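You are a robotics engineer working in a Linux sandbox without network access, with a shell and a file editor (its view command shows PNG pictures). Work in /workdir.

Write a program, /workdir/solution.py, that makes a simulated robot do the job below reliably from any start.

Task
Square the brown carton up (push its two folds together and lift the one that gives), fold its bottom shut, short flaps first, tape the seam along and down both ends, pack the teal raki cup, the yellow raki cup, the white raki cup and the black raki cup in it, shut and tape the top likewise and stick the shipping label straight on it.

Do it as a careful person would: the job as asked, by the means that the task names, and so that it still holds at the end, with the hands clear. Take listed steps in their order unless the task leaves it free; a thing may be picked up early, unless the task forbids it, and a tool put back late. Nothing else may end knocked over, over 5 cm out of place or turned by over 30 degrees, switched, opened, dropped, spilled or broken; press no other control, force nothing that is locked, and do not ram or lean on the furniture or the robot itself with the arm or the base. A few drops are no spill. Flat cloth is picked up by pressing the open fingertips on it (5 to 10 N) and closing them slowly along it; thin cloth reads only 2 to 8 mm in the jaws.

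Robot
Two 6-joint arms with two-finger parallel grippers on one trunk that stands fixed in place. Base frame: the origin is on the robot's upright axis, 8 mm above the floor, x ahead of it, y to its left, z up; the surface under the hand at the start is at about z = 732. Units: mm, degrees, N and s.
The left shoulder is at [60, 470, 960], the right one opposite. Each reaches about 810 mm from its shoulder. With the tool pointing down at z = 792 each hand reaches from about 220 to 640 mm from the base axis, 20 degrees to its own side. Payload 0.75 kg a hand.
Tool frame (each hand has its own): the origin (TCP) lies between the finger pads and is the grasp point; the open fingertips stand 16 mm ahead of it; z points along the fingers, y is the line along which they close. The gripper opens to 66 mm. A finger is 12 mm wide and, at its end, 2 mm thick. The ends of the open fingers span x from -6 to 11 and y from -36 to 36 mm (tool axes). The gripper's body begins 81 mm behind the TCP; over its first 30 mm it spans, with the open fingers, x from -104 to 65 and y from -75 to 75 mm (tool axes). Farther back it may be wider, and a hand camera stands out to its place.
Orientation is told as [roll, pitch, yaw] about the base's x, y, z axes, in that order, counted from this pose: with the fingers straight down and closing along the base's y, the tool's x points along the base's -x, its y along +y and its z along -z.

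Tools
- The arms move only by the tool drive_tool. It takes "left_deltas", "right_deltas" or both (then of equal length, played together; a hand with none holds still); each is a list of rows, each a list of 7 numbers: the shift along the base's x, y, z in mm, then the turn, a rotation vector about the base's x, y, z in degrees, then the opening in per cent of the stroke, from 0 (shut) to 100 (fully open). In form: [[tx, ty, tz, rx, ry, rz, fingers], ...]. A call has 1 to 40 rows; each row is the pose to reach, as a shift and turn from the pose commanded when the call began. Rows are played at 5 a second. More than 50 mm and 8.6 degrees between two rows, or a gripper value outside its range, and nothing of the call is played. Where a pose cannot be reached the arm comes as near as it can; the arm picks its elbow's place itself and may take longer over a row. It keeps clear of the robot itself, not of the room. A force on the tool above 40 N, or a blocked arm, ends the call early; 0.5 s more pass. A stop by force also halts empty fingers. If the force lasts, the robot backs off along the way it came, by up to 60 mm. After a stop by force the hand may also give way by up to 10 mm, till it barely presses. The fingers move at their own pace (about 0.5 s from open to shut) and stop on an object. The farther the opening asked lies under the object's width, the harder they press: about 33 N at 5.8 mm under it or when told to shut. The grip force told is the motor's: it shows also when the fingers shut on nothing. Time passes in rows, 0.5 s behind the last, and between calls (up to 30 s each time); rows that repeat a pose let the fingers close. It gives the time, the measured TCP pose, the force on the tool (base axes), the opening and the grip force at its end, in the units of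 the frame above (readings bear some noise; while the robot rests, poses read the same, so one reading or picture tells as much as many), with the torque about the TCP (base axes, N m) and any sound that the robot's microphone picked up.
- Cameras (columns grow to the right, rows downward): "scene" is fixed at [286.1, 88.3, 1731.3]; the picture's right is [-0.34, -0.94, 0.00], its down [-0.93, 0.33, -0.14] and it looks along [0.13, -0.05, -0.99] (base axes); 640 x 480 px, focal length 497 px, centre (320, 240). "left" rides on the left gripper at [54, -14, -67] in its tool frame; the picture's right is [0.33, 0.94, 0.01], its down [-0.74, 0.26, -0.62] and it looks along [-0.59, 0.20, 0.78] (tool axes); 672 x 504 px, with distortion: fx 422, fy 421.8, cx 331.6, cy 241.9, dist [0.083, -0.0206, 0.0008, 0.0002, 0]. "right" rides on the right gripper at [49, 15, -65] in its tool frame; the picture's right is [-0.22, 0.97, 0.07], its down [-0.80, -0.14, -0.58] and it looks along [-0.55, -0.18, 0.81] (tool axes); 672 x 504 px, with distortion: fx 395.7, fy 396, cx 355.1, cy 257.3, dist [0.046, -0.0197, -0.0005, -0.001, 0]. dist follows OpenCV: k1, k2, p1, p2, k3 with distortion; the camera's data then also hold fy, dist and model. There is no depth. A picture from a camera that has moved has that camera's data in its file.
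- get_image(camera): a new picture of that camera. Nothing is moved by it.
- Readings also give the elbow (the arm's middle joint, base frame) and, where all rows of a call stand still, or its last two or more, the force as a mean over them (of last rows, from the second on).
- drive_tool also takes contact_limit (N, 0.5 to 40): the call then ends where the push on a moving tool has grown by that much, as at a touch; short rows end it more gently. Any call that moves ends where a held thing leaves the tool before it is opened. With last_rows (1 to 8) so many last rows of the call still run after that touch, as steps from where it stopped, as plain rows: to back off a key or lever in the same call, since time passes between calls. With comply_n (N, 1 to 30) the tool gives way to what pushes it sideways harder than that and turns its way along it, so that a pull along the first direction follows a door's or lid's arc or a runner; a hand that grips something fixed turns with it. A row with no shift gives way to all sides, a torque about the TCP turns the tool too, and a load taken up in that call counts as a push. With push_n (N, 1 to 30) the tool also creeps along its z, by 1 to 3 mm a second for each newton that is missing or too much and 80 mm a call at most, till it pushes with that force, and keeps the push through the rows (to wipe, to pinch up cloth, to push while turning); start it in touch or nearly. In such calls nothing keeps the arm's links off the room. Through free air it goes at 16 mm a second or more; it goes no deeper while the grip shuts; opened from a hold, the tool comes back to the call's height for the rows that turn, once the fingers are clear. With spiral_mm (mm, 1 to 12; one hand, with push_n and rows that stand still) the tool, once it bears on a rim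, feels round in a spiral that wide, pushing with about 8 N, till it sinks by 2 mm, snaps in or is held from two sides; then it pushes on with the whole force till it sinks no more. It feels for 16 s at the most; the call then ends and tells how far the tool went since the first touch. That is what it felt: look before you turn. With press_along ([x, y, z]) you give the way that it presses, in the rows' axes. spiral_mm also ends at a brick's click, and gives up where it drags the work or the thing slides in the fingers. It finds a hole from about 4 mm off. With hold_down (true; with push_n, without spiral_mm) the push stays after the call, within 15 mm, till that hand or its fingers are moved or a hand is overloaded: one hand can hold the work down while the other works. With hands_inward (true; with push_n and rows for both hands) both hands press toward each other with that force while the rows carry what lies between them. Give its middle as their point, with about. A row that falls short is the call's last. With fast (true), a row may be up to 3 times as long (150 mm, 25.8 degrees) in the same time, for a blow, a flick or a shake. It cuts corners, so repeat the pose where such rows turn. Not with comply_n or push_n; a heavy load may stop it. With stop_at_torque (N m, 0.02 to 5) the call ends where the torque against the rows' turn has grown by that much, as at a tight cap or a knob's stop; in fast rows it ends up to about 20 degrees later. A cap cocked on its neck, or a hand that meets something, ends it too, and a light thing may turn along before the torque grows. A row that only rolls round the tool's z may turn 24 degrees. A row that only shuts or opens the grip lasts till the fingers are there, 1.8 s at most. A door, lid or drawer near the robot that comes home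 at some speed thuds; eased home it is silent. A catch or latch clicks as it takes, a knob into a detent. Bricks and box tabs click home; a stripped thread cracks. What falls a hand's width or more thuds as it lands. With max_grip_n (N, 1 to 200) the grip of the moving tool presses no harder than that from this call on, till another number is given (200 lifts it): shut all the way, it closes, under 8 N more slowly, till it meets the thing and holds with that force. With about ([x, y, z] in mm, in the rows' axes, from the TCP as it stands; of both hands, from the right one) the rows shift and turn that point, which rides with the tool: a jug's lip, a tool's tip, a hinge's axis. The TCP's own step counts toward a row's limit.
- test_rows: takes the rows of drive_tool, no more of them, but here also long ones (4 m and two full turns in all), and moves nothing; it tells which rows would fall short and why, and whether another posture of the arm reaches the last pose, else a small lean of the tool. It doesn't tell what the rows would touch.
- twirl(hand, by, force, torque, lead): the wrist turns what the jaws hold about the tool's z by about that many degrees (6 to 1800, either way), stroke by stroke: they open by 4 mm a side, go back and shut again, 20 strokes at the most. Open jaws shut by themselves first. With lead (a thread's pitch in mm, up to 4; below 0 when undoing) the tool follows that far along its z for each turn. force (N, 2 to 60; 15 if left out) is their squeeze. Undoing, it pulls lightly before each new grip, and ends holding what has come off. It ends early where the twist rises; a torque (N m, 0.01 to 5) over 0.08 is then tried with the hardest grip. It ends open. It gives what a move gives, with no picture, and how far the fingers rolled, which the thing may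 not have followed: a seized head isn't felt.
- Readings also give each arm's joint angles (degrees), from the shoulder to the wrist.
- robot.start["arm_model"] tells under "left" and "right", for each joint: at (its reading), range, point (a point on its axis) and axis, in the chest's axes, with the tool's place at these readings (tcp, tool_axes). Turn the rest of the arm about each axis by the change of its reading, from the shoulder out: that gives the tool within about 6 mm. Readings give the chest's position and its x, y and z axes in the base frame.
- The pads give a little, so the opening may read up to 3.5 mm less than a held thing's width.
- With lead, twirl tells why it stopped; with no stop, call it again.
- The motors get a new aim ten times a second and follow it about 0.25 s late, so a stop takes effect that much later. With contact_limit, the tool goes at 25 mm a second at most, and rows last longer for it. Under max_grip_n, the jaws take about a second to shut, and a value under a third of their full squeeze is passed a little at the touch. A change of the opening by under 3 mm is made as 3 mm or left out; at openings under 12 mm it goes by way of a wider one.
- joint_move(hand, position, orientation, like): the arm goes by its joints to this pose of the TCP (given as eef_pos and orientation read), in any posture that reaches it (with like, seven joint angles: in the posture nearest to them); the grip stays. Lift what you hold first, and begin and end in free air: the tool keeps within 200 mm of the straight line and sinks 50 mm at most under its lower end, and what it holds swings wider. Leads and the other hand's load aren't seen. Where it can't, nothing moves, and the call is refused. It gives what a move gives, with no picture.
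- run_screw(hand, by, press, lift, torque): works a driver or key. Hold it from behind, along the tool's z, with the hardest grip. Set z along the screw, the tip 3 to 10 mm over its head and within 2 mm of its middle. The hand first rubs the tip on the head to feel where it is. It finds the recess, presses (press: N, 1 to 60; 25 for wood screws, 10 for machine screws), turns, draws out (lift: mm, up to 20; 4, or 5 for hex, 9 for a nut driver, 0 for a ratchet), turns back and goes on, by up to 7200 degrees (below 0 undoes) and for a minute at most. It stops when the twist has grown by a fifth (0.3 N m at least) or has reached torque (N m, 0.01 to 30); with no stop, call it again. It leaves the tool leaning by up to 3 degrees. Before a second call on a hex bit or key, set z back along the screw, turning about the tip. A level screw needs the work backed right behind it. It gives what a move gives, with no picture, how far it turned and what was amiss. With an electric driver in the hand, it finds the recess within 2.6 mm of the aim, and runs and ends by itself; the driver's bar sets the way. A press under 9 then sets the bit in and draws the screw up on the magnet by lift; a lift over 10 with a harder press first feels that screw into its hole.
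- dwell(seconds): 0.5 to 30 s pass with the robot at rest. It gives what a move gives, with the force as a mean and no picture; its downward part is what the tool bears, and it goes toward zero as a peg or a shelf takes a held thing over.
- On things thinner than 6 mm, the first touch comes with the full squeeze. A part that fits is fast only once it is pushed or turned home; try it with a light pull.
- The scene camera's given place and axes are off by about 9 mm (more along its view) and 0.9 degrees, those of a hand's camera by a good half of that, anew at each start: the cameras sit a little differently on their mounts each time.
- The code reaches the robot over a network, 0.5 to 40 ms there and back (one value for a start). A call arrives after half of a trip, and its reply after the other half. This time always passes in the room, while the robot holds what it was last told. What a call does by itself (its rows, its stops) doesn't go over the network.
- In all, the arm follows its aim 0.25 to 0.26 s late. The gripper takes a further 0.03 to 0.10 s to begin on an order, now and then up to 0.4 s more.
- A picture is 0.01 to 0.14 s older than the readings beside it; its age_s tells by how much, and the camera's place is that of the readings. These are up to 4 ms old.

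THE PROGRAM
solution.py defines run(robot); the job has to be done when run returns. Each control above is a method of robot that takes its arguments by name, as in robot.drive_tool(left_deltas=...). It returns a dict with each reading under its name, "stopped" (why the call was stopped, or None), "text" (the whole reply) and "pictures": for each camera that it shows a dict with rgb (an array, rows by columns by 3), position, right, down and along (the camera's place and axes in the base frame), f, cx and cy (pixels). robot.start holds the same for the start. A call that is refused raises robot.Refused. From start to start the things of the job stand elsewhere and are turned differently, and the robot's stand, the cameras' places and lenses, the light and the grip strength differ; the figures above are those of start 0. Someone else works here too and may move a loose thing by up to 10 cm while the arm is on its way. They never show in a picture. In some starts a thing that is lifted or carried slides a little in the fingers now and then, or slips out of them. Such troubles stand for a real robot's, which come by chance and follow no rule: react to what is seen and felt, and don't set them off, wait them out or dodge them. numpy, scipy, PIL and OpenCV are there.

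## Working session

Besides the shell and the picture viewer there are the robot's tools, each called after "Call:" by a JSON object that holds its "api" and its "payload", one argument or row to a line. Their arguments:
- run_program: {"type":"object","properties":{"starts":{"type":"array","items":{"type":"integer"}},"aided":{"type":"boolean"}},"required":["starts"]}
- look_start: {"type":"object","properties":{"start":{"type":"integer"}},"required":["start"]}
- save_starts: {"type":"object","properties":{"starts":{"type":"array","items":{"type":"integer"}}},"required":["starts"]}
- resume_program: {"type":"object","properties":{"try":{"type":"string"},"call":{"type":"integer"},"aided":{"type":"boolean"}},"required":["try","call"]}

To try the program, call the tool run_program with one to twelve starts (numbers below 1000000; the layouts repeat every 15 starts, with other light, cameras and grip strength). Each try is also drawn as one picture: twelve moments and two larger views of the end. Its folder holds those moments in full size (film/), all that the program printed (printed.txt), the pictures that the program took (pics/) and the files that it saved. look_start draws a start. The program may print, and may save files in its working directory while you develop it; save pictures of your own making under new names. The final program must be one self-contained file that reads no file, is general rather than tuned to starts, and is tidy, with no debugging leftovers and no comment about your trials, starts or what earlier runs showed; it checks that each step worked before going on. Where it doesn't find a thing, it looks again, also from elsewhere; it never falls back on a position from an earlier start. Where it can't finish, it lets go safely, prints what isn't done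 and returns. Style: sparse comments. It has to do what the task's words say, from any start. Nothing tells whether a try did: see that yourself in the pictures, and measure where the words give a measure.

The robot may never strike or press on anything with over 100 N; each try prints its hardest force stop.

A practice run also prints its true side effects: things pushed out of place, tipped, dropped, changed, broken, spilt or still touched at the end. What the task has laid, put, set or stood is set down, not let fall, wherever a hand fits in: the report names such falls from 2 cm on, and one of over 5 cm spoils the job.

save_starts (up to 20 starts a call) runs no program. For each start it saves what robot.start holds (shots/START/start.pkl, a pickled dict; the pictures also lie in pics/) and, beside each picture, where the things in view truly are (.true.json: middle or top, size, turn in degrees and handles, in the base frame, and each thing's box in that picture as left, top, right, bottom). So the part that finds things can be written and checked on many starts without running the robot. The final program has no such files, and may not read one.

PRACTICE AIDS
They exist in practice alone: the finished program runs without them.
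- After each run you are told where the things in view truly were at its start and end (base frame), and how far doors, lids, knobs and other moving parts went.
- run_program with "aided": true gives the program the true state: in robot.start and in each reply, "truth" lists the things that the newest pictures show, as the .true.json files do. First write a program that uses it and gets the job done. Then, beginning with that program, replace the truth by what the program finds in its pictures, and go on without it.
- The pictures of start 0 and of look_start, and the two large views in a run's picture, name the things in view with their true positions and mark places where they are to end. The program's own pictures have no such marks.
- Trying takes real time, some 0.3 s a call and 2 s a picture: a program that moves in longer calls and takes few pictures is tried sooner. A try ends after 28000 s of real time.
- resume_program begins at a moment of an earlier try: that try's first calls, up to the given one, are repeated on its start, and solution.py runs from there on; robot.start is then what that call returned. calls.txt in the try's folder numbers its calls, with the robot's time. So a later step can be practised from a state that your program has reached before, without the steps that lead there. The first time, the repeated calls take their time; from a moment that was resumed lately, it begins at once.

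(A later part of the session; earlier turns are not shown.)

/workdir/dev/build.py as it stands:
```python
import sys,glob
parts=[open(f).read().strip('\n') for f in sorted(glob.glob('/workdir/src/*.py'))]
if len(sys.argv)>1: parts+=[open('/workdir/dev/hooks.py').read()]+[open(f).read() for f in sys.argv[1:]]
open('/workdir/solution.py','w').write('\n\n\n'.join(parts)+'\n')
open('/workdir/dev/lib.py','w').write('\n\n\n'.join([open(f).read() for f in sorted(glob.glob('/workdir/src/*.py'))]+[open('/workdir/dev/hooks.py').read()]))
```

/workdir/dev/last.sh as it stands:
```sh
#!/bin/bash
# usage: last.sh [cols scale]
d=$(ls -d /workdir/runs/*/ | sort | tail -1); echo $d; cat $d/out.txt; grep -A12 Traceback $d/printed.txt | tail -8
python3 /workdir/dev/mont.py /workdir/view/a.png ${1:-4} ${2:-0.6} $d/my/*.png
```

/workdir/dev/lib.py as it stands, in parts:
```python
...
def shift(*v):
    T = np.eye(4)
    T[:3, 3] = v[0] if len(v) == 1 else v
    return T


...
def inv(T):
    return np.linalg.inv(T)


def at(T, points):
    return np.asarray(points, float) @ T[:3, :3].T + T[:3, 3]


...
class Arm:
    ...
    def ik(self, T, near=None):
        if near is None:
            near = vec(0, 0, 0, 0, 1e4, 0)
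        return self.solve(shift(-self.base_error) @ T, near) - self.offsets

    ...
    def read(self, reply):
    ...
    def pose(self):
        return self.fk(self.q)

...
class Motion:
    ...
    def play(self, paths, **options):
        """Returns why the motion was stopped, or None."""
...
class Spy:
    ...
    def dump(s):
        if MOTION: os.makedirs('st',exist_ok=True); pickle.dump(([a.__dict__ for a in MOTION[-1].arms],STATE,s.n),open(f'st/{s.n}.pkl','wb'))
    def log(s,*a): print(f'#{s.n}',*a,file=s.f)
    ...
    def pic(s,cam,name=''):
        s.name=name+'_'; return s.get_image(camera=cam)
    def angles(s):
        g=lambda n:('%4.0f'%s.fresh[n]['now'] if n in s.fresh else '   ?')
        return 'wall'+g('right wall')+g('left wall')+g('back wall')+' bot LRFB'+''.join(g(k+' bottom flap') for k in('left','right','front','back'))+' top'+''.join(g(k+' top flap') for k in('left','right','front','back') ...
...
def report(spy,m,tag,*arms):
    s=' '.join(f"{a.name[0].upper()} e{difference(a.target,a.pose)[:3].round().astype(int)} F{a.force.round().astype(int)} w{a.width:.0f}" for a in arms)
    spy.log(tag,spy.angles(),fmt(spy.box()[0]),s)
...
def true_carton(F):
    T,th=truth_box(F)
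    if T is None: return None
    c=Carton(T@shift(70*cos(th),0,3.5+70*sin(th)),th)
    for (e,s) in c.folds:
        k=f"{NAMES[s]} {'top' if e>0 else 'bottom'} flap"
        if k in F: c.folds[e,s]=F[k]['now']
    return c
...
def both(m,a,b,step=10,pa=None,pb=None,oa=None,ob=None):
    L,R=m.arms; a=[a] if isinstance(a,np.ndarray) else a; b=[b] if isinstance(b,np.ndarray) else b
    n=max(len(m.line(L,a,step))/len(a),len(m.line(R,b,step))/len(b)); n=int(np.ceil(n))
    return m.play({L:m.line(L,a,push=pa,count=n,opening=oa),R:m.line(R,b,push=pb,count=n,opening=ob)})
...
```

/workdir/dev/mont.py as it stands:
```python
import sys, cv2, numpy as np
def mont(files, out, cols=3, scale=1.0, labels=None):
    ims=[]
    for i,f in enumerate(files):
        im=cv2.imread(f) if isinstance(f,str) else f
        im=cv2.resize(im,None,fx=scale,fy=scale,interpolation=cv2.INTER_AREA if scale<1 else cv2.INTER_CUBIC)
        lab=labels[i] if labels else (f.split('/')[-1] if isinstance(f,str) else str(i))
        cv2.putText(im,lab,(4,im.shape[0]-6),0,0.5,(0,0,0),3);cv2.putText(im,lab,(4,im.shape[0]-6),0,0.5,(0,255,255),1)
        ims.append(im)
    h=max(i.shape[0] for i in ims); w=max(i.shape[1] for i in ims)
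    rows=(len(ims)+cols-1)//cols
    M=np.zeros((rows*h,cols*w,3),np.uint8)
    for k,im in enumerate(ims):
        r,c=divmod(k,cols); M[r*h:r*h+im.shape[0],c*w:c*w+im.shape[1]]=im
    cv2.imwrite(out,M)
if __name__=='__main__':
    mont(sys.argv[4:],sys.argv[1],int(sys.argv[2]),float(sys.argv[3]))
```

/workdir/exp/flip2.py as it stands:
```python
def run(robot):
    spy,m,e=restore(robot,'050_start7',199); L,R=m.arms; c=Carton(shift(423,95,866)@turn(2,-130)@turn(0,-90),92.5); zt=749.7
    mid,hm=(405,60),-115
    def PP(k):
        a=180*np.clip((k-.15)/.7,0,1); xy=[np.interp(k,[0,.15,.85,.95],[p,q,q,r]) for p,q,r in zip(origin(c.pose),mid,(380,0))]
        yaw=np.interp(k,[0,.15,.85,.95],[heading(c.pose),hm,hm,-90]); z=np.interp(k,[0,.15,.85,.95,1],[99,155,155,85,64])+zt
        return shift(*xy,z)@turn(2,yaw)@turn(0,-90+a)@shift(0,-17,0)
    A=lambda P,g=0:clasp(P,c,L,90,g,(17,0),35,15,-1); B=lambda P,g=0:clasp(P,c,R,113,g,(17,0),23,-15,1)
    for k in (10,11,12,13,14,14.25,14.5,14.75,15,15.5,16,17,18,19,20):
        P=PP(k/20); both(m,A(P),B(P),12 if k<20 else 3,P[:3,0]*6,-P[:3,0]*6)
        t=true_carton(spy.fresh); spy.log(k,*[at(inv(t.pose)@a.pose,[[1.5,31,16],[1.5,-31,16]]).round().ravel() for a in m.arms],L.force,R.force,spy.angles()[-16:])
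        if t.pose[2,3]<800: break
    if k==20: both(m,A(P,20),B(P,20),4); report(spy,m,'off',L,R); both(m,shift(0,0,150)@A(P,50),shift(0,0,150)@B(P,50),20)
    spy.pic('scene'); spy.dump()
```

Call:
{"api": "resume_program", "payload": {
  "try": "050_start7",
  "call": 199,
  "aided": true
}}

```text
start 7: the program ran to its end; ended at 463 s after 7 calls; force stops 0; side effects: pk carton left top is still touched; pk carton right top is still touched; picture: runs/051_start7/film.png
truly, at the start (base frame, mm): brown carton middle [472.0, 71.0, 751.0], turned -90.0 degrees; teal raki cup middle [374.0, -305.0, 774.0], turned -58.0 degrees; brown carton inside top [432.0, 71.0, 823.0], turned -90.0 degrees; yellow raki cup middle [446.0, -394.0, 774.0], turned 70.0 degrees; white raki cup middle [393.0, -216.0, 774.0], turned 126.0 degrees; black raki cup middle [278.0, -176.0, 774.0], turned 14.0 degrees; shipping label middle [570.0, -307.0, 825.0], turned -116.0 degrees; brown carton left bottom flap middle [394.0, 96.0, 758.0], turned to 0.0 degrees (shut 90.0, open 0.0); brown carton front bottom flap middle [390.0, 70.0, 751.0], turned to 0.0 degrees (shut 90.0, open 0.0); brown carton back bottom flap middle [391.0, -69.0, 760.0], turned to 0.0 degrees (shut 90.0, open 0.0); brown carton left wall middle [472.0, 96.0, 758.0], turned to 2.0 degrees (shut 90.0, open 0.0); brown carton back wall middle [473.0, -69.0, 760.0], turned to 178.0 degrees (shut 90.0, open 0.0); label feeder middle [594.0, -319.0, 787.0], turned -116.0 degrees; brown carton right wall middle [473.0, -94.0, 754.0], turned to 2.0 degrees (shut 90.0, open 0.0); brown carton left top flap middle [549.0, 97.0, 758.0], turned to 0.0 degrees (shut 90.0, open 0.0); brown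 carton front top flap middle [553.0, 71.0, 751.0], turned to 0.0 degrees (shut 90.0, open 0.0)
truly, at the end (base frame, mm): brown carton middle [444.0, 25.0, 797.0], turned -111.0 degrees; teal raki cup middle [374.0, -305.0, 774.0], turned -58.0 degrees; brown carton inside top [377.0, 50.0, 757.0], turned -111.0 degrees; yellow raki cup middle [446.0, -394.0, 774.0], turned 70.0 degrees; white raki cup middle [393.0, -216.0, 774.0], turned 126.0 degrees; black raki cup middle [278.0, -176.0, 774.0], turned 14.0 degrees; shipping label middle [570.0, -307.0, 825.0], turned -116.0 degrees; brown carton right top flap middle [347.0, -29.0, 873.0], turned to 15.0 degrees (shut 90.0, open 0.0); brown carton left top flap middle [410.0, 138.0, 874.0], turned to 9.6 degrees (shut 90.0, open 0.0); brown carton front top flap middle [444.0, 25.0, 878.0], turned to 0.6 degrees (shut 90.0, open 0.0); brown carton right wall middle [343.0, -37.0, 797.0], turned to 92.5 degrees (shut 90.0, open 0.0); brown carton left wall middle [412.0, 144.0, 797.0], turned to 92.5 degrees (shut 90.0, open 0.0); brown carton back top flap middle [312.0, 81.0, 878.0], turned to 0.4 degrees (shut 90.0, open 0.0); brown carton right bottom flap middle [358.0, -5.0, 755.0], turned to 89.9 degrees (shut 90.0, open 0.0); brown carton left bottom flap middle [398.0, 111.0, 755.0], turned to 89.9 degrees (shut 90.0, open 0.0); brown carton back wall middle [312.0, 81.0, 797.0], turned to 87.5 degrees (shut 90.0, open 0.0)
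truly, parts that move: brown carton left bottom flap turns from 90 (shut) to 0 (open) degrees: 0 at the start, 0 to 89.9 on the way, 89.9 at the end; brown carton front bottom flap turns from 90 (shut) to 0 (open) degrees: 0 at the start, 0 to 90.3 on the way, 90.2 at the end; brown carton back bottom flap turns from 90 (shut) to 0 (open) degrees: 0 at the start, 0 to 90.3 on the way, 90.2 at the end; brown carton left wall turns from 90 (shut) to 0 (open) degrees: 2 at the start, 2 to 92.5 on the way, 92.5 at the end; brown carton back wall turns from 90 (shut) to 0 (open) degrees: 178 at the start, 87.5 to 178 on the way, 87.5 at the end; brown carton right wall turns from 90 (shut) to 0 (open) degrees: 2 at the start, 2 to 92.5 on the way, 92.5 at the end; brown carton left top flap turns from 90 (shut) to 0 (open) degrees: 0 at the start, 0 to 9.6 on the way, 9.6 at the end; brown carton front top flap turns from 90 (shut) to 0 (open) degrees: 0 at the start, 0 to 0.6 on the way, 0.6 at the end
```

```bash
cd /workdir && dev/last.sh 3 1
```

```text
/workdir/runs/051_start7/
#200 10 [ -99.   18.  -29. -102.   18.   32.] [ 99.   9.  28. 102.  33. -29.] [1.4 7.9 1.6] [-4.3 -8.8 -3.3]   -0   0   ?   ?
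#201 11 [ -98.   18.  -29. -101.   18.   33.] [ 99.   8.  27. 102.  33. -29.] [0.5 9.7 0.5] [-3.7 -7.8 -2.1]   -0   0   ?   ?
#202 12 [ -98.   17.  -29. -101.   17.   33.] [100.   6.  34. 102.  31. -23.] [2.  8.4 0.6] [-1.8 -5.8 -0.6]   -0   0   ?   ?
#203 13 [ -98.   18.  -29. -102.   18.   33.] [ 99.   8.  34. 102.  33. -23.] [-0.1  8.4 -0.1] [-1.1 -4.9 -1.1]   -0   0   ?   0
#204 14 [ -99.   18.  -29. -102.   18.   33.] [ 99.   7.  35. 102.  32. -22.] [ 4.9  6.5 -2. ] [-1.6 -4.9 -1.1]   -0   0   ?   0
#205 14.25 [-90.  90. -48. -99. 126.   2.] [ 79. 114.  21.  86. 101. -39.] [ 3.8  1.1 -1.2] [ 0.5 -1.2 -0.5]   10  15   1   0
```

```bash
cd /workdir && python3 - <<'E'
s=open('exp/flip2.py').read()
i=s.index('    for k in (10,11')
s=s[:i]+'''    pa,pb=[],[]; qa,qb=L.goal,R.goal
    for k in np.r_[np.arange(10.3,19,.3),np.arange(19,20.01,.125)]:
        P=PP(k/20); qa=L.ik(A(P),qa); qb=R.ik(B(P),qb); pa.append((qa,60,np.r_[P[:3,0]*6,0,0,0])); pb.append((qb,60,np.r_[-P[:3,0]*6,0,0,0]))
    m.play({L:pa,R:pb})
    t=true_carton(spy.fresh); spy.log(k,*[at(inv(t.pose)@a.pose,[[1.5,31,16],[1.5,-31,16]]).round().ravel() for a in m.arms],L.force,R.force,spy.angles()[-16:])
    both(m,A(P,20),B(P,20),4); report(spy,m,'off',L,R); both(m,shift(0,0,150)@A(P,50),shift(0,0,150)@B(P,50),20)
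    spy.pic('scene'); spy.dump()
'''
open('exp/flip2.py','w').write(s)
E
python3 dev/build.py exp/flip2.py
```

```text
(no output)
```

Call:
{"api": "resume_program", "payload": {
  "try": "050_start7",
  "call": 199,
  "aided": true
}}

```text
start 7: the program ran to its end; ended at 469 s after 4 calls; force stops 2, the hardest at 40 N; side effects: none; picture: runs/052_start7/film.png
truly, at the start (base frame, mm): brown carton middle [472.0, 71.0, 751.0], turned -90.0 degrees; teal raki cup middle [374.0, -305.0, 774.0], turned -58.0 degrees; brown carton inside top [432.0, 71.0, 823.0], turned -90.0 degrees; yellow raki cup middle [446.0, -394.0, 774.0], turned 70.0 degrees; white raki cup middle [393.0, -216.0, 774.0], turned 126.0 degrees; black raki cup middle [278.0, -176.0, 774.0], turned 14.0 degrees; shipping label middle [570.0, -307.0, 825.0], turned -116.0 degrees; brown carton left bottom flap middle [394.0, 96.0, 758.0], turned to 0.0 degrees (shut 90.0, open 0.0); brown carton front bottom flap middle [390.0, 70.0, 751.0], turned to 0.0 degrees (shut 90.0, open 0.0); brown carton back bottom flap middle [391.0, -69.0, 760.0], turned to 0.0 degrees (shut 90.0, open 0.0); brown carton left wall middle [472.0, 96.0, 758.0], turned to 2.0 degrees (shut 90.0, open 0.0); brown carton back wall middle [473.0, -69.0, 760.0], turned to 178.0 degrees (shut 90.0, open 0.0); label feeder middle [594.0, -319.0, 787.0], turned -116.0 degrees; brown carton right wall middle [473.0, -94.0, 754.0], turned to 2.0 degrees (shut 90.0, open 0.0); brown carton left top flap middle [549.0, 97.0, 758.0], turned to 0.0 degrees (shut 90.0, open 0.0); brown carton front top flap middle [553.0, 71.0, 751.0], turned to 0.0 degrees (shut 90.0, open 0.0)
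truly, at the end (base frame, mm): brown carton middle [442.0, 21.0, 797.0], turned -99.0 degrees; brown carton inside top [372.0, 32.0, 757.0], turned -99.0 degrees; yellow raki cup middle [446.0, -394.0, 774.0], turned 70.0 degrees; white raki cup middle [393.0, -216.0, 774.0], turned 126.0 degrees; black raki cup middle [278.0, -176.0, 774.0], turned 14.0 degrees; shipping label middle [570.0, -307.0, 825.0], turned -116.0 degrees; brown carton left top flap middle [381.0, 100.0, 855.0], turned to 62.3 degrees (shut 90.0, open 0.0); brown carton right top flap middle [356.0, -61.0, 875.0], turned to -1.2 degrees (shut 90.0, open 0.0); brown carton back top flap middle [301.0, 50.0, 878.0], turned to -1.4 degrees (shut 90.0, open 0.0); brown carton front top flap middle [442.0, 21.0, 878.0], turned to 0.6 degrees (shut 90.0, open 0.0); brown carton left wall middle [388.0, 131.0, 797.0], turned to 92.4 degrees (shut 90.0, open 0.0); brown carton right wall middle [356.0, -60.0, 797.0], turned to 92.4 degrees (shut 90.0, open 0.0); brown carton back wall middle [302.0, 50.0, 797.0], turned to 87.6 degrees (shut 90.0, open 0.0); brown carton left bottom flap middle [381.0, 96.0, 755.0], turned to 89.8 degrees (shut 90.0, open 0.0); brown carton right bottom flap middle [364.0, -25.0, 755.0], turned to 89.8 degrees (shut 90.0, open 0.0); brown carton back bottom flap middle [337.0, 44.0, 752.0], turned to 90.2 degrees (shut 90.0, open 0.0)
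truly, parts that move: brown carton left bottom flap turns from 90 (shut) to 0 (open) degrees: 0 at the start, 0 to 89.8 on the way, 89.8 at the end; brown carton front bottom flap turns from 90 (shut) to 0 (open) degrees: 0 at the start, 0 to 90.2 on the way, 90.2 at the end; brown carton back bottom flap turns from 90 (shut) to 0 (open) degrees: 0 at the start, 0 to 90.2 on the way, 90.2 at the end; brown carton left wall turns from 90 (shut) to 0 (open) degrees: 2 at the start, 2 to 92.5 on the way, 92.4 at the end; brown carton back wall turns from 90 (shut) to 0 (open) degrees: 178 at the start, 87.5 to 178 on the way, 87.6 at the end; brown carton right wall turns from 90 (shut) to 0 (open) degrees: 2 at the start, 2 to 92.5 on the way, 92.4 at the end; brown carton left top flap turns from 90 (shut) to 0 (open) degrees: 0 at the start, 0 to 105.1 on the way, 62.3 at the end; brown carton front top flap turns from 90 (shut) to 0 (open) degrees: 0 at the start, 0 to 0.7 on the way, 0.6 at the end
```

```bash
cd /workdir && dev/last.sh 3 1; tail -4 runs/052_start7/calls.txt
```

```text
/workdir/runs/052_start7/
#200 >> stopped in row 34 (right hand): the force on the tool passed its limit at 40 N (the readings are from after the stop); the commanded pose is now the measured one
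#200 20.0 [-53.  41. -22. -46.  40.  39.] [ 93.  85.  23.  82. 117. -29.] [ 1.1 -0.9  2.2] [-0.2 -1.3  3.8]  102  13   1  -2
#201 >> stopped in row 25 (right hand): the force on the tool passed its limit at 40 N (the readings are from after the stop); the commanded pose is now the measured one
#201 off wall  92  92  88 bot LRFB   ?   ?  90  90 top 105  -1   1  -1 [444  21 797][ 90   0 -99] L e[0 0 0] F[ 0 -2  3] w60 R e[0 0 0] F[-1  0  0] w60
200 461.2 s drive_tool
201 466.6 s drive_tool
202 468.6 s drive_tool
203 468.6 s get_image
```

```bash
cd /workdir && python3 - <<'E'
s=open('exp/flip2.py').read()
i=s.index('    pa,pb=[],[]')
s=s[:i]+'''    for k,y in ((10,-20),(10,-40),(10,-60),(10,-40),(10,-20),(10,0),(12,0),(13,0),(14,0),(15,0),(16,0),(17,0),(18,0),(19,0),(20,0)):
        P=shift(0,y,0)@PP(k/20); both(m,A(P),B(P),12 if k<20 else 3,P[:3,0]*6,-P[:3,0]*6)
        t=true_carton(spy.fresh); spy.log(k,y,*[at(inv(t.pose)@a.pose,[[1.5,31,16],[1.5,-31,16]]).round().ravel() for a in m.arms],L.force,R.force,spy.angles()[-16:])
        if t.pose[2,3]<835 and k<18: break
    if k==20: both(m,A(P,20),B(P,20),4); report(spy,m,'off',L,R); both(m,shift(0,0,150)@A(P,50),shift(0,0,150)@B(P,50),20)
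    spy.pic('scene'); spy.dump()
'''
open('exp/flip2.py','w').write(s)
E
python3 dev/build.py exp/flip2.py
```

```text
(no output)
```

Call:
{"api": "resume_program", "payload": {
  "try": "050_start7",
  "call": 199,
  "aided": true
}}

```text
start 7: the program ran to its end; ended at 468 s after 11 calls; force stops 0; side effects: pk carton left top is still touched; pk carton right top is still touched; picture: runs/053_start7/film.png
truly, at the start (base frame, mm): brown carton middle [472.0, 71.0, 751.0], turned -90.0 degrees; teal raki cup middle [374.0, -305.0, 774.0], turned -58.0 degrees; brown carton inside top [432.0, 71.0, 823.0], turned -90.0 degrees; yellow raki cup middle [446.0, -394.0, 774.0], turned 70.0 degrees; white raki cup middle [393.0, -216.0, 774.0], turned 126.0 degrees; black raki cup middle [278.0, -176.0, 774.0], turned 14.0 degrees; shipping label middle [570.0, -307.0, 825.0], turned -116.0 degrees; brown carton left bottom flap middle [394.0, 96.0, 758.0], turned to 0.0 degrees (shut 90.0, open 0.0); brown carton front bottom flap middle [390.0, 70.0, 751.0], turned to 0.0 degrees (shut 90.0, open 0.0); brown carton back bottom flap middle [391.0, -69.0, 760.0], turned to 0.0 degrees (shut 90.0, open 0.0); brown carton left wall middle [472.0, 96.0, 758.0], turned to 2.0 degrees (shut 90.0, open 0.0); brown carton back wall middle [473.0, -69.0, 760.0], turned to 178.0 degrees (shut 90.0, open 0.0); label feeder middle [594.0, -319.0, 787.0], turned -116.0 degrees; brown carton right wall middle [473.0, -94.0, 754.0], turned to 2.0 degrees (shut 90.0, open 0.0); brown carton left top flap middle [549.0, 97.0, 758.0], turned to 0.0 degrees (shut 90.0, open 0.0); brown carton front top flap middle [553.0, 71.0, 751.0], turned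 to 0.0 degrees (shut 90.0, open 0.0)
truly, at the end (base frame, mm): brown carton middle [472.0, 11.0, 797.0], turned -113.0 degrees; teal raki cup middle [374.0, -305.0, 774.0], turned -58.0 degrees; brown carton inside top [406.0, 39.0, 757.0], turned -113.0 degrees; yellow raki cup middle [446.0, -394.0, 774.0], turned 70.0 degrees; white raki cup middle [393.0, -216.0, 774.0], turned 126.0 degrees; black raki cup middle [278.0, -176.0, 774.0], turned 14.0 degrees; shipping label middle [570.0, -307.0, 825.0], turned -116.0 degrees; brown carton left top flap middle [443.0, 126.0, 874.0], turned to 9.1 degrees (shut 90.0, open 0.0); brown carton right top flap middle [373.0, -40.0, 874.0], turned to 13.3 degrees (shut 90.0, open 0.0); brown carton left wall middle [445.0, 131.0, 797.0], turned to 92.5 degrees (shut 90.0, open 0.0); brown carton back top flap middle [342.0, 73.0, 878.0], turned to 0.4 degrees (shut 90.0, open 0.0); brown carton right wall middle [369.0, -47.0, 797.0], turned to 92.5 degrees (shut 90.0, open 0.0); brown carton front top flap middle [471.0, 11.0, 878.0], turned to 0.5 degrees (shut 90.0, open 0.0); brown carton back wall middle [342.0, 73.0, 797.0], turned to 87.5 degrees (shut 90.0, open 0.0); brown carton left bottom flap middle [430.0, 99.0, 755.0], turned to 89.8 degrees (shut 90.0, open 0.0); brown carton right bottom flap middle [384.0, -15.0, 755.0], turned to 89.8 degrees (shut 90.0, open 0.0)
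truly, parts that move: brown carton left bottom flap turns from 90 (shut) to 0 (open) degrees: 0 at the start, 0 to 89.8 on the way, 89.8 at the end; brown carton front bottom flap turns from 90 (shut) to 0 (open) degrees: 0 at the start, 0 to 90.2 on the way, 90.2 at the end; brown carton back bottom flap turns from 90 (shut) to 0 (open) degrees: 0 at the start, 0 to 90.2 on the way, 90.2 at the end; brown carton left wall turns from 90 (shut) to 0 (open) degrees: 2 at the start, 2 to 92.5 on the way, 92.5 at the end; brown carton back wall turns from 90 (shut) to 0 (open) degrees: 178 at the start, 87.5 to 178 on the way, 87.5 at the end; brown carton right wall turns from 90 (shut) to 0 (open) degrees: 2 at the start, 2 to 92.5 on the way, 92.5 at the end; brown carton left top flap turns from 90 (shut) to 0 (open) degrees: 0 at the start, 0 to 9.1 on the way, 9.1 at the end; brown carton front top flap turns from 90 (shut) to 0 (open) degrees: 0 at the start, 0 to 0.7 on the way, 0.5 at the end
```

```bash
cd /workdir && dev/last.sh 3 1
```

```text
/workdir/runs/053_start7/
#200 10 -20 [ -99.   18.  -29. -102.   17.   33.] [ 99.   8.  27. 102.  33. -29.] [1.3 9.5 1.5] [-1.4 -6.6 -2.1]   -0   0   1   0
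#201 10 -40 [-100.   18.  -29. -102.   18.   33.] [ 99.   8.  27. 102.  33. -29.] [1.4 9.  0.9] [-1.9 -7.3 -2.5]   -0   0   1   0
#202 10 -60 [ -99.   17.  -29. -102.   17.   33.] [ 99.   8.  27. 102.  33. -30.] [1.7 9.7 0.5] [-1.5 -6.2 -2.6]   -0   0   1   ?
#203 10 -40 [-100.   18.  -29. -103.   18.   33.] [ 99.   8.  27. 102.  33. -30.] [ 4.7  7.5 -2.1] [ -4.9 -10.5   0.1]   -0   0   1   0
#204 10 -20 [-100.   18.  -29. -103.   18.   33.] [ 99.   8.  27. 102.  33. -30.] [ 6.2  7.2 -2.7] [-5.4 -9.3  0.9]   -0   0   1   0
#205 10 0 [ -99.   18.  -29. -103.   18.   33.] [ 99.   8.  28. 102.  33. -29.] [ 6.1  8.3 -2.1] [ -5.8 -10.7   0.7]   -0   0   1   ?
#206 12 0 [ -98.   17.  -29. -101.   17.   33.] [ 99.   7.  33. 102.  32. -24.] [1.7 8.9 0. ] [-1.7 -6.8 -1.3]   -0   0   1   0
#207 13 0 [ -98.   17.  -29. -102.   18.   33.] [ 99.   7.  33. 102.  31. -24.] [ 2.7  8.3 -0.7] [-1.3 -5.3 -0.3]   -0   0   1   0
#208 14 0 [ -99.   18.  -28. -102.   18.   33.] [ 99.   9.  34. 102.  33. -23.] [ 3.6  6.9 -1.8] [-1.3 -4.6 -1.7]   -0   0   1   0
#209 15 0 [-91.  95. -16. -99. 122.  39.] [ 80. 112.  49.  84. 109. -13.] [ 5.4  0.6 -0.4] [ 0.4 -0.7 -0.5]    9  13   0   0
```

```bash
cd /workdir && ls . src exp dev && cat src/10_geometry.py src/20_arm.py
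```

```text
.:
dev
exp
pics
runs
shots
solution.py
src
start0
view

dev:
__pycache__
base0.py
build.py
cal.pkl
cam.py
ck
dry.py
errs.py
ex.py
fitarm.py
fitarm2.py
fitflat.py
fitlag.py
grid.py
hooks.py
kin.py
lag.py
last.sh
layouts.py
lib.py
mont.py

exp:
flap.py
flip.py
flip2.py
fold.py
gun.py
lag.py
long.py
long2.py
over.py
sq.py
stand.py
tape1.py
tape2.py
tape3.py
tape4.py
tape5.py
tape6.py
tape7.py
tape8.py
tape9.py

src:
10_geometry.py
20_arm.py
30_camera.py
40_carton.py
import cv2
import numpy as np
from scipy import ndimage, sparse
from scipy.optimize import least_squares
from scipy.spatial.transform import Rotation

X, Y, Z = np.eye(3)


class Failed(Exception):
    """A step of the job could not be done."""


# ---------------------------------------------------------------- geometry

def sin(degrees):
    return np.sin(np.radians(degrees))


def cos(degrees):
    return np.cos(np.radians(degrees))


def atan2(y, x):
    return np.degrees(np.arctan2(y, x))


def wrap(degrees, period=360):
    return (degrees + period / 2) % period - period / 2


def norm(v):
    return np.linalg.norm(v, axis=-1)


def unit(v):
    v = np.asarray(v, float)
    return v / np.maximum(norm(v), 1e-9)[..., None]


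def vec(*values):
    return np.array(values, float)


def shift(*v):
    T = np.eye(4)
    T[:3, 3] = v[0] if len(v) == 1 else v
    return T


def turn(axis, degrees):
    """A turn about coordinate axis 0, 1 or 2."""
    i, j = (axis + 1) % 3, (axis + 2) % 3
    T = np.eye(4)
    T[i, i] = T[j, j] = cos(degrees)
    T[j, i] = sin(degrees)
    T[i, j] = -T[j, i]
    return T


def spin(rotvec):
    T = np.eye(4)
    T[:3, :3] = cv2.Rodrigues(np.radians(np.asarray(rotvec, float)))[0]
    return T


def inv(T):
    return np.linalg.inv(T)


def at(T, points):
    return np.asarray(points, float) @ T[:3, :3].T + T[:3, 3]


def along(T, directions):
    return np.asarray(directions, float) @ T[:3, :3].T


def origin(T):
    return T[:3, 3].copy()


def heading(T):
    return atan2(T[1, 0], T[0, 0])


def frame(point, z, x):
    """The pose at point with that z axis and its x axis as near to x as can be."""
    z = unit(z)
    x = unit(x - z * np.dot(x, z))
    T = shift(point)
    T[:3, :3] = np.c_[x, np.cross(z, x), z]
    return T


def difference(A, B):
    """The shift and the turn, in base axes, that take pose A to pose B."""
    turned = Rotation.from_matrix(B[:3, :3] @ A[:3, :3].T).as_rotvec(degrees=True)
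    return np.r_[B[:3, 3] - A[:3, 3], turned]


def nudged(T, delta):
    out = spin(delta[3:]) @ T
    out[:3, 3] = T[:3, 3] + delta[:3]
    return out
# -------------------------------------------------------------------- arms

UPPER_ARM = vec(59.55, 0, 300)
FOREARM = 300.0
HAND = 199.8
STROKE = 66.0
TIP = vec(1.5, 0, 16)
LIMITS = np.array([[-175, 175], [-104, 70], [2, 178], [-175, 175], [-105, 126], [-175, 175]])
# The soft joints: degrees lost to friction, then per N m: more friction, own weight, load.
LAG = vec(0.26, 0.2, 0.25, 0.16, 0.15, 0.33)
RUB = vec(0.1, 0.078, 0.058, 0.1, 0.1, 0.1)
SAG = vec(0, 0.158, 0.155, 0.62, 0.3, 1.0)
GIVE = vec(1.1, 0.2, 0.22, 0.8, 0.45, 1.5)


class Arm:
    """One arm's kinematics. Joint angles are the motors', poses are the true ones."""

    def __init__(self, name, start):
        self.name = name
        self.sign = -1 if name == "left" else 1
        self.shoulder = np.add(start["chest position"], start["arm_model"][name]["point"][1])
        self.offsets = np.zeros(6)
        self.base_error = np.zeros(3)
        self.camera_error = np.zeros(6)
        self.sense = np.zeros(6)
        self.read(start)
        self.opening = self.width
        self.push = np.zeros(6)
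        self.load = None
        self.goal = self.q
        self.aim = self.command(self.q, self.sense, self.push)

    def links(self, q):
        upper = shift(self.shoulder) @ turn(2, self.sign * q[0]) @ turn(1, q[1])
        fore = upper @ shift(UPPER_ARM) @ turn(1, q[2])
        wrist = fore @ shift(0, 0, FOREARM) @ turn(2, self.sign * q[3])
        tool = wrist @ turn(1, q[4]) @ turn(2, self.sign * q[5]) @ shift(0, 0, HAND)
        return upper, fore, wrist, tool

    def solve(self, T, near):
        """The ideal arm's joint angles for a pose, with the wrist nearest to near."""
        w = at(T, [0, 0, -HAND]) - self.shoulder
        a, b = norm(UPPER_ARM), FOREARM
        d = np.clip(norm(w), 50, a + b - 1e-3)
        waist, lean = atan2(w[1], w[0]), atan2(norm(w[:2]), w[2])
        upper = lean - np.degrees(np.arccos((a * a + d * d - b * b) / (2 * a * d)))
        fore = lean + np.degrees(np.arccos((b * b + d * d - a * a) / (2 * b * d)))
        upper -= atan2(UPPER_ARM[0], UPPER_ARM[2])
        M = (turn(2, waist) @ turn(1, fore)).T @ T
        roll, twist = atan2(M[1, 2], M[0, 2]), atan2(M[2, 1], -M[2, 0])
        bend = atan2(norm(M[:2, 2]), M[2, 2])
        s = self.sign
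        both = [vec(s * waist, upper, fore - upper, s * roll, bend, s * twist),
                vec(s * waist, upper, fore - upper, wrap(s * roll + 180), -bend, wrap(s * twist + 180))]
        return min(both, key=lambda q: np.abs(q - near)[3:].sum())

    def fk(self, q):
        return shift(self.base_error) @ self.links(q + self.offsets)[3]

    def ik(self, T, near=None):
        if near is None:
            near = vec(0, 0, 0, 0, 1e4, 0)
        return self.solve(shift(-self.base_error) @ T, near) - self.offsets

    @staticmethod
    def margin(q):
        """Degrees left to the nearest joint stop or to the stretched elbow."""
        return min((q - LIMITS[:, 0]).min(), (LIMITS[:, 1] - q).min(), q[2] - 16)

    def command(self, q, sense, push):
        """The pose to ask for so that the joints come to q and the tool exerts push (N, N mm)."""
        upper, fore, wrist, tool = self.links(q)
        s = self.sign
        axes = np.array([s * Z, upper[:3, 1], upper[:3, 1], s * fore[:3, 2], wrist[:3, 1], s * tool[:3, 2]])
        pivots = np.array([origin(T) for T in (upper, upper, fore, wrist, wrist, wrist)])

        def torque(point, force, last=5):
            return (np.cross(point - pivots, force) * axes).sum(1) * (np.arange(6) <= last) / 1000

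        weight = (torque(at(upper, [21, 0, 228]), -7.8 * Z, 1) + torque(at(fore, [0, 0, 187]), -7.2 * Z, 2)
                  + torque(at(tool, [-10, 0, -95]), -7.8 * Z))
        load = torque(origin(tool), push[:3]) + axes @ push[3:] / 1000
        if self.load:
            load += torque(at(tool, self.load[1]), self.load[0] * Z)
        return self.links(q - SAG * weight + GIVE * load + (LAG + RUB * np.abs(load - weight)) * sense)[3]

    def read(self, reply):
        name = self.name
        told = shift(reply[name + "_eef_pos"])
        turned = Rotation.from_euler("xyz", reply[name + "_orientation"], degrees=True)
        told[:3, :3] = turned.as_matrix() @ np.diag([-1, 1, -1])
        self.told = told
        self.q = self.solve(told, np.delete(reply[name + "_joint angles"], 2))
        self.width = reply[name + "_width"]
        self.force = np.array(reply[name + "_ft_force"])

    @property
    def pose(self):
        return self.fk(self.q)

    @property
    def target(self):
        return self.fk(self.goal)


class Motion:
    """Plays paths of (joint angles, opening, push) on one arm or on both."""

    def __init__(self, robot):
        self.robot = robot
        self.left, self.right = self.arms = [Arm(name, robot.start) for name in ("left", "right")]
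        self.reply = robot.start

    def take(self, reply):
        self.reply = reply
        for arm in self.arms:
            arm.read(reply)

    def play(self, paths, **options):
        """Returns why the motion was stopped, or None."""
        count = max(len(path) for path in paths.values())
        state = {arm: (arm.aim, arm.goal, arm.sense, arm.opening, arm.push) for arm in paths}
        rows = []
        for k in range(count):
            before, state = state, {}
            for arm, path in paths.items():
                q, opening, push = path[min(k, len(path) - 1)]
                sense = np.clip(before[arm][2] + (q - before[arm][1]) / 0.08, -1, 1)
                state[arm] = (arm.command(q, sense, push), q, sense, opening, push)
            jumps = {arm: difference(before[arm][0], state[arm][0]) for arm in paths}
            parts = int(max(max(norm(d[:3]) / 48, norm(d[3:]) / 8.3) for d in jumps.values())) + 1
            rows += [{arm: (nudged(before[arm][0], jumps[arm] * i / parts),) + state[arm][1:] for arm in paths}
                     for i in range(1, parts + 1)]
        for first in range(0, len(rows), 40):
            batch = rows[first:first + 40]
            deltas = {arm.name + "_deltas": [
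                np.r_[difference(arm.aim, row[arm][0]), np.clip(row[arm][3] / STROKE * 100, 0, 100)].tolist()
                for row in batch] for arm in paths}
            self.take(self.robot.drive_tool(**deltas, **options))
            stopped = self.reply["stopped"]
            for arm in paths:
                arm.aim, arm.goal, arm.sense, arm.opening, arm.push = batch[-1][arm]
                if stopped:
                    arm.aim, arm.goal, arm.push = arm.told, arm.q, np.zeros(6)
                elif arm.name + " hand out of reach" in self.reply["text"]:
                    arm.aim = arm.command(arm.q, arm.sense, arm.push)
            if stopped:
                return stopped
        return None

    def line(self, arm, poses, step=25, opening=None, push=None, count=None):
        """A path along straight lines through the poses, step mm a row."""
        poses = [poses] if isinstance(poses, np.ndarray) else poses
        opening = arm.opening if opening is None else opening
        push = np.zeros(6) if push is None else np.r_[push, 0, 0, 0][:6]
        here, q, path = arm.target, arm.goal, []
        for T in poses:
            d = difference(here, T)
            n = count or int(max(norm(d[:3]), 4 * norm(d[3:])) / step) + 1
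            for k in range(1, n + 1):
                q = arm.ik(nudged(here, d * k / n), q)
                if arm.margin(q) < 0:
                    raise Failed(f"the {arm.name} hand cannot reach {origin(T).round()} {q.round()}")
                path.append((q, opening, push))
            here = T
        return path

    def sweep(self, arm, q, opening=None, step=7):
        """A path by the joints."""
        opening = arm.opening if opening is None else opening
        n = int(np.abs(q - arm.goal).max() / step) + 1
        return [(arm.goal + (q - arm.goal) * k / n, opening, np.zeros(6)) for k in range(1, n + 1)]

    def move(self, arm, poses, step=25, opening=None, push=None, **options):
        return self.play({arm: self.line(arm, poses, step, opening, push)}, **options)

    def grip(self, arm, opening, **options):
        return self.play({arm: [(arm.goal, opening, arm.push)] * 3}, **options)

    def anchor(self, arm):
        """Rows count from the commanded pose, so make that a known one. Needs free air."""
        arm.aim = arm.command(arm.goal, arm.sense, arm.push)
        angles = Rotation.from_matrix(arm.aim[:3, :3] @ np.diag([-1, 1, -1])).as_euler("xyz", degrees=True)
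        self.take(self.robot.joint_move(hand=arm.name, position=origin(arm.aim).tolist(),
                                        orientation=angles.tolist(), like=np.insert(arm.q, 2, 0).tolist()))
```

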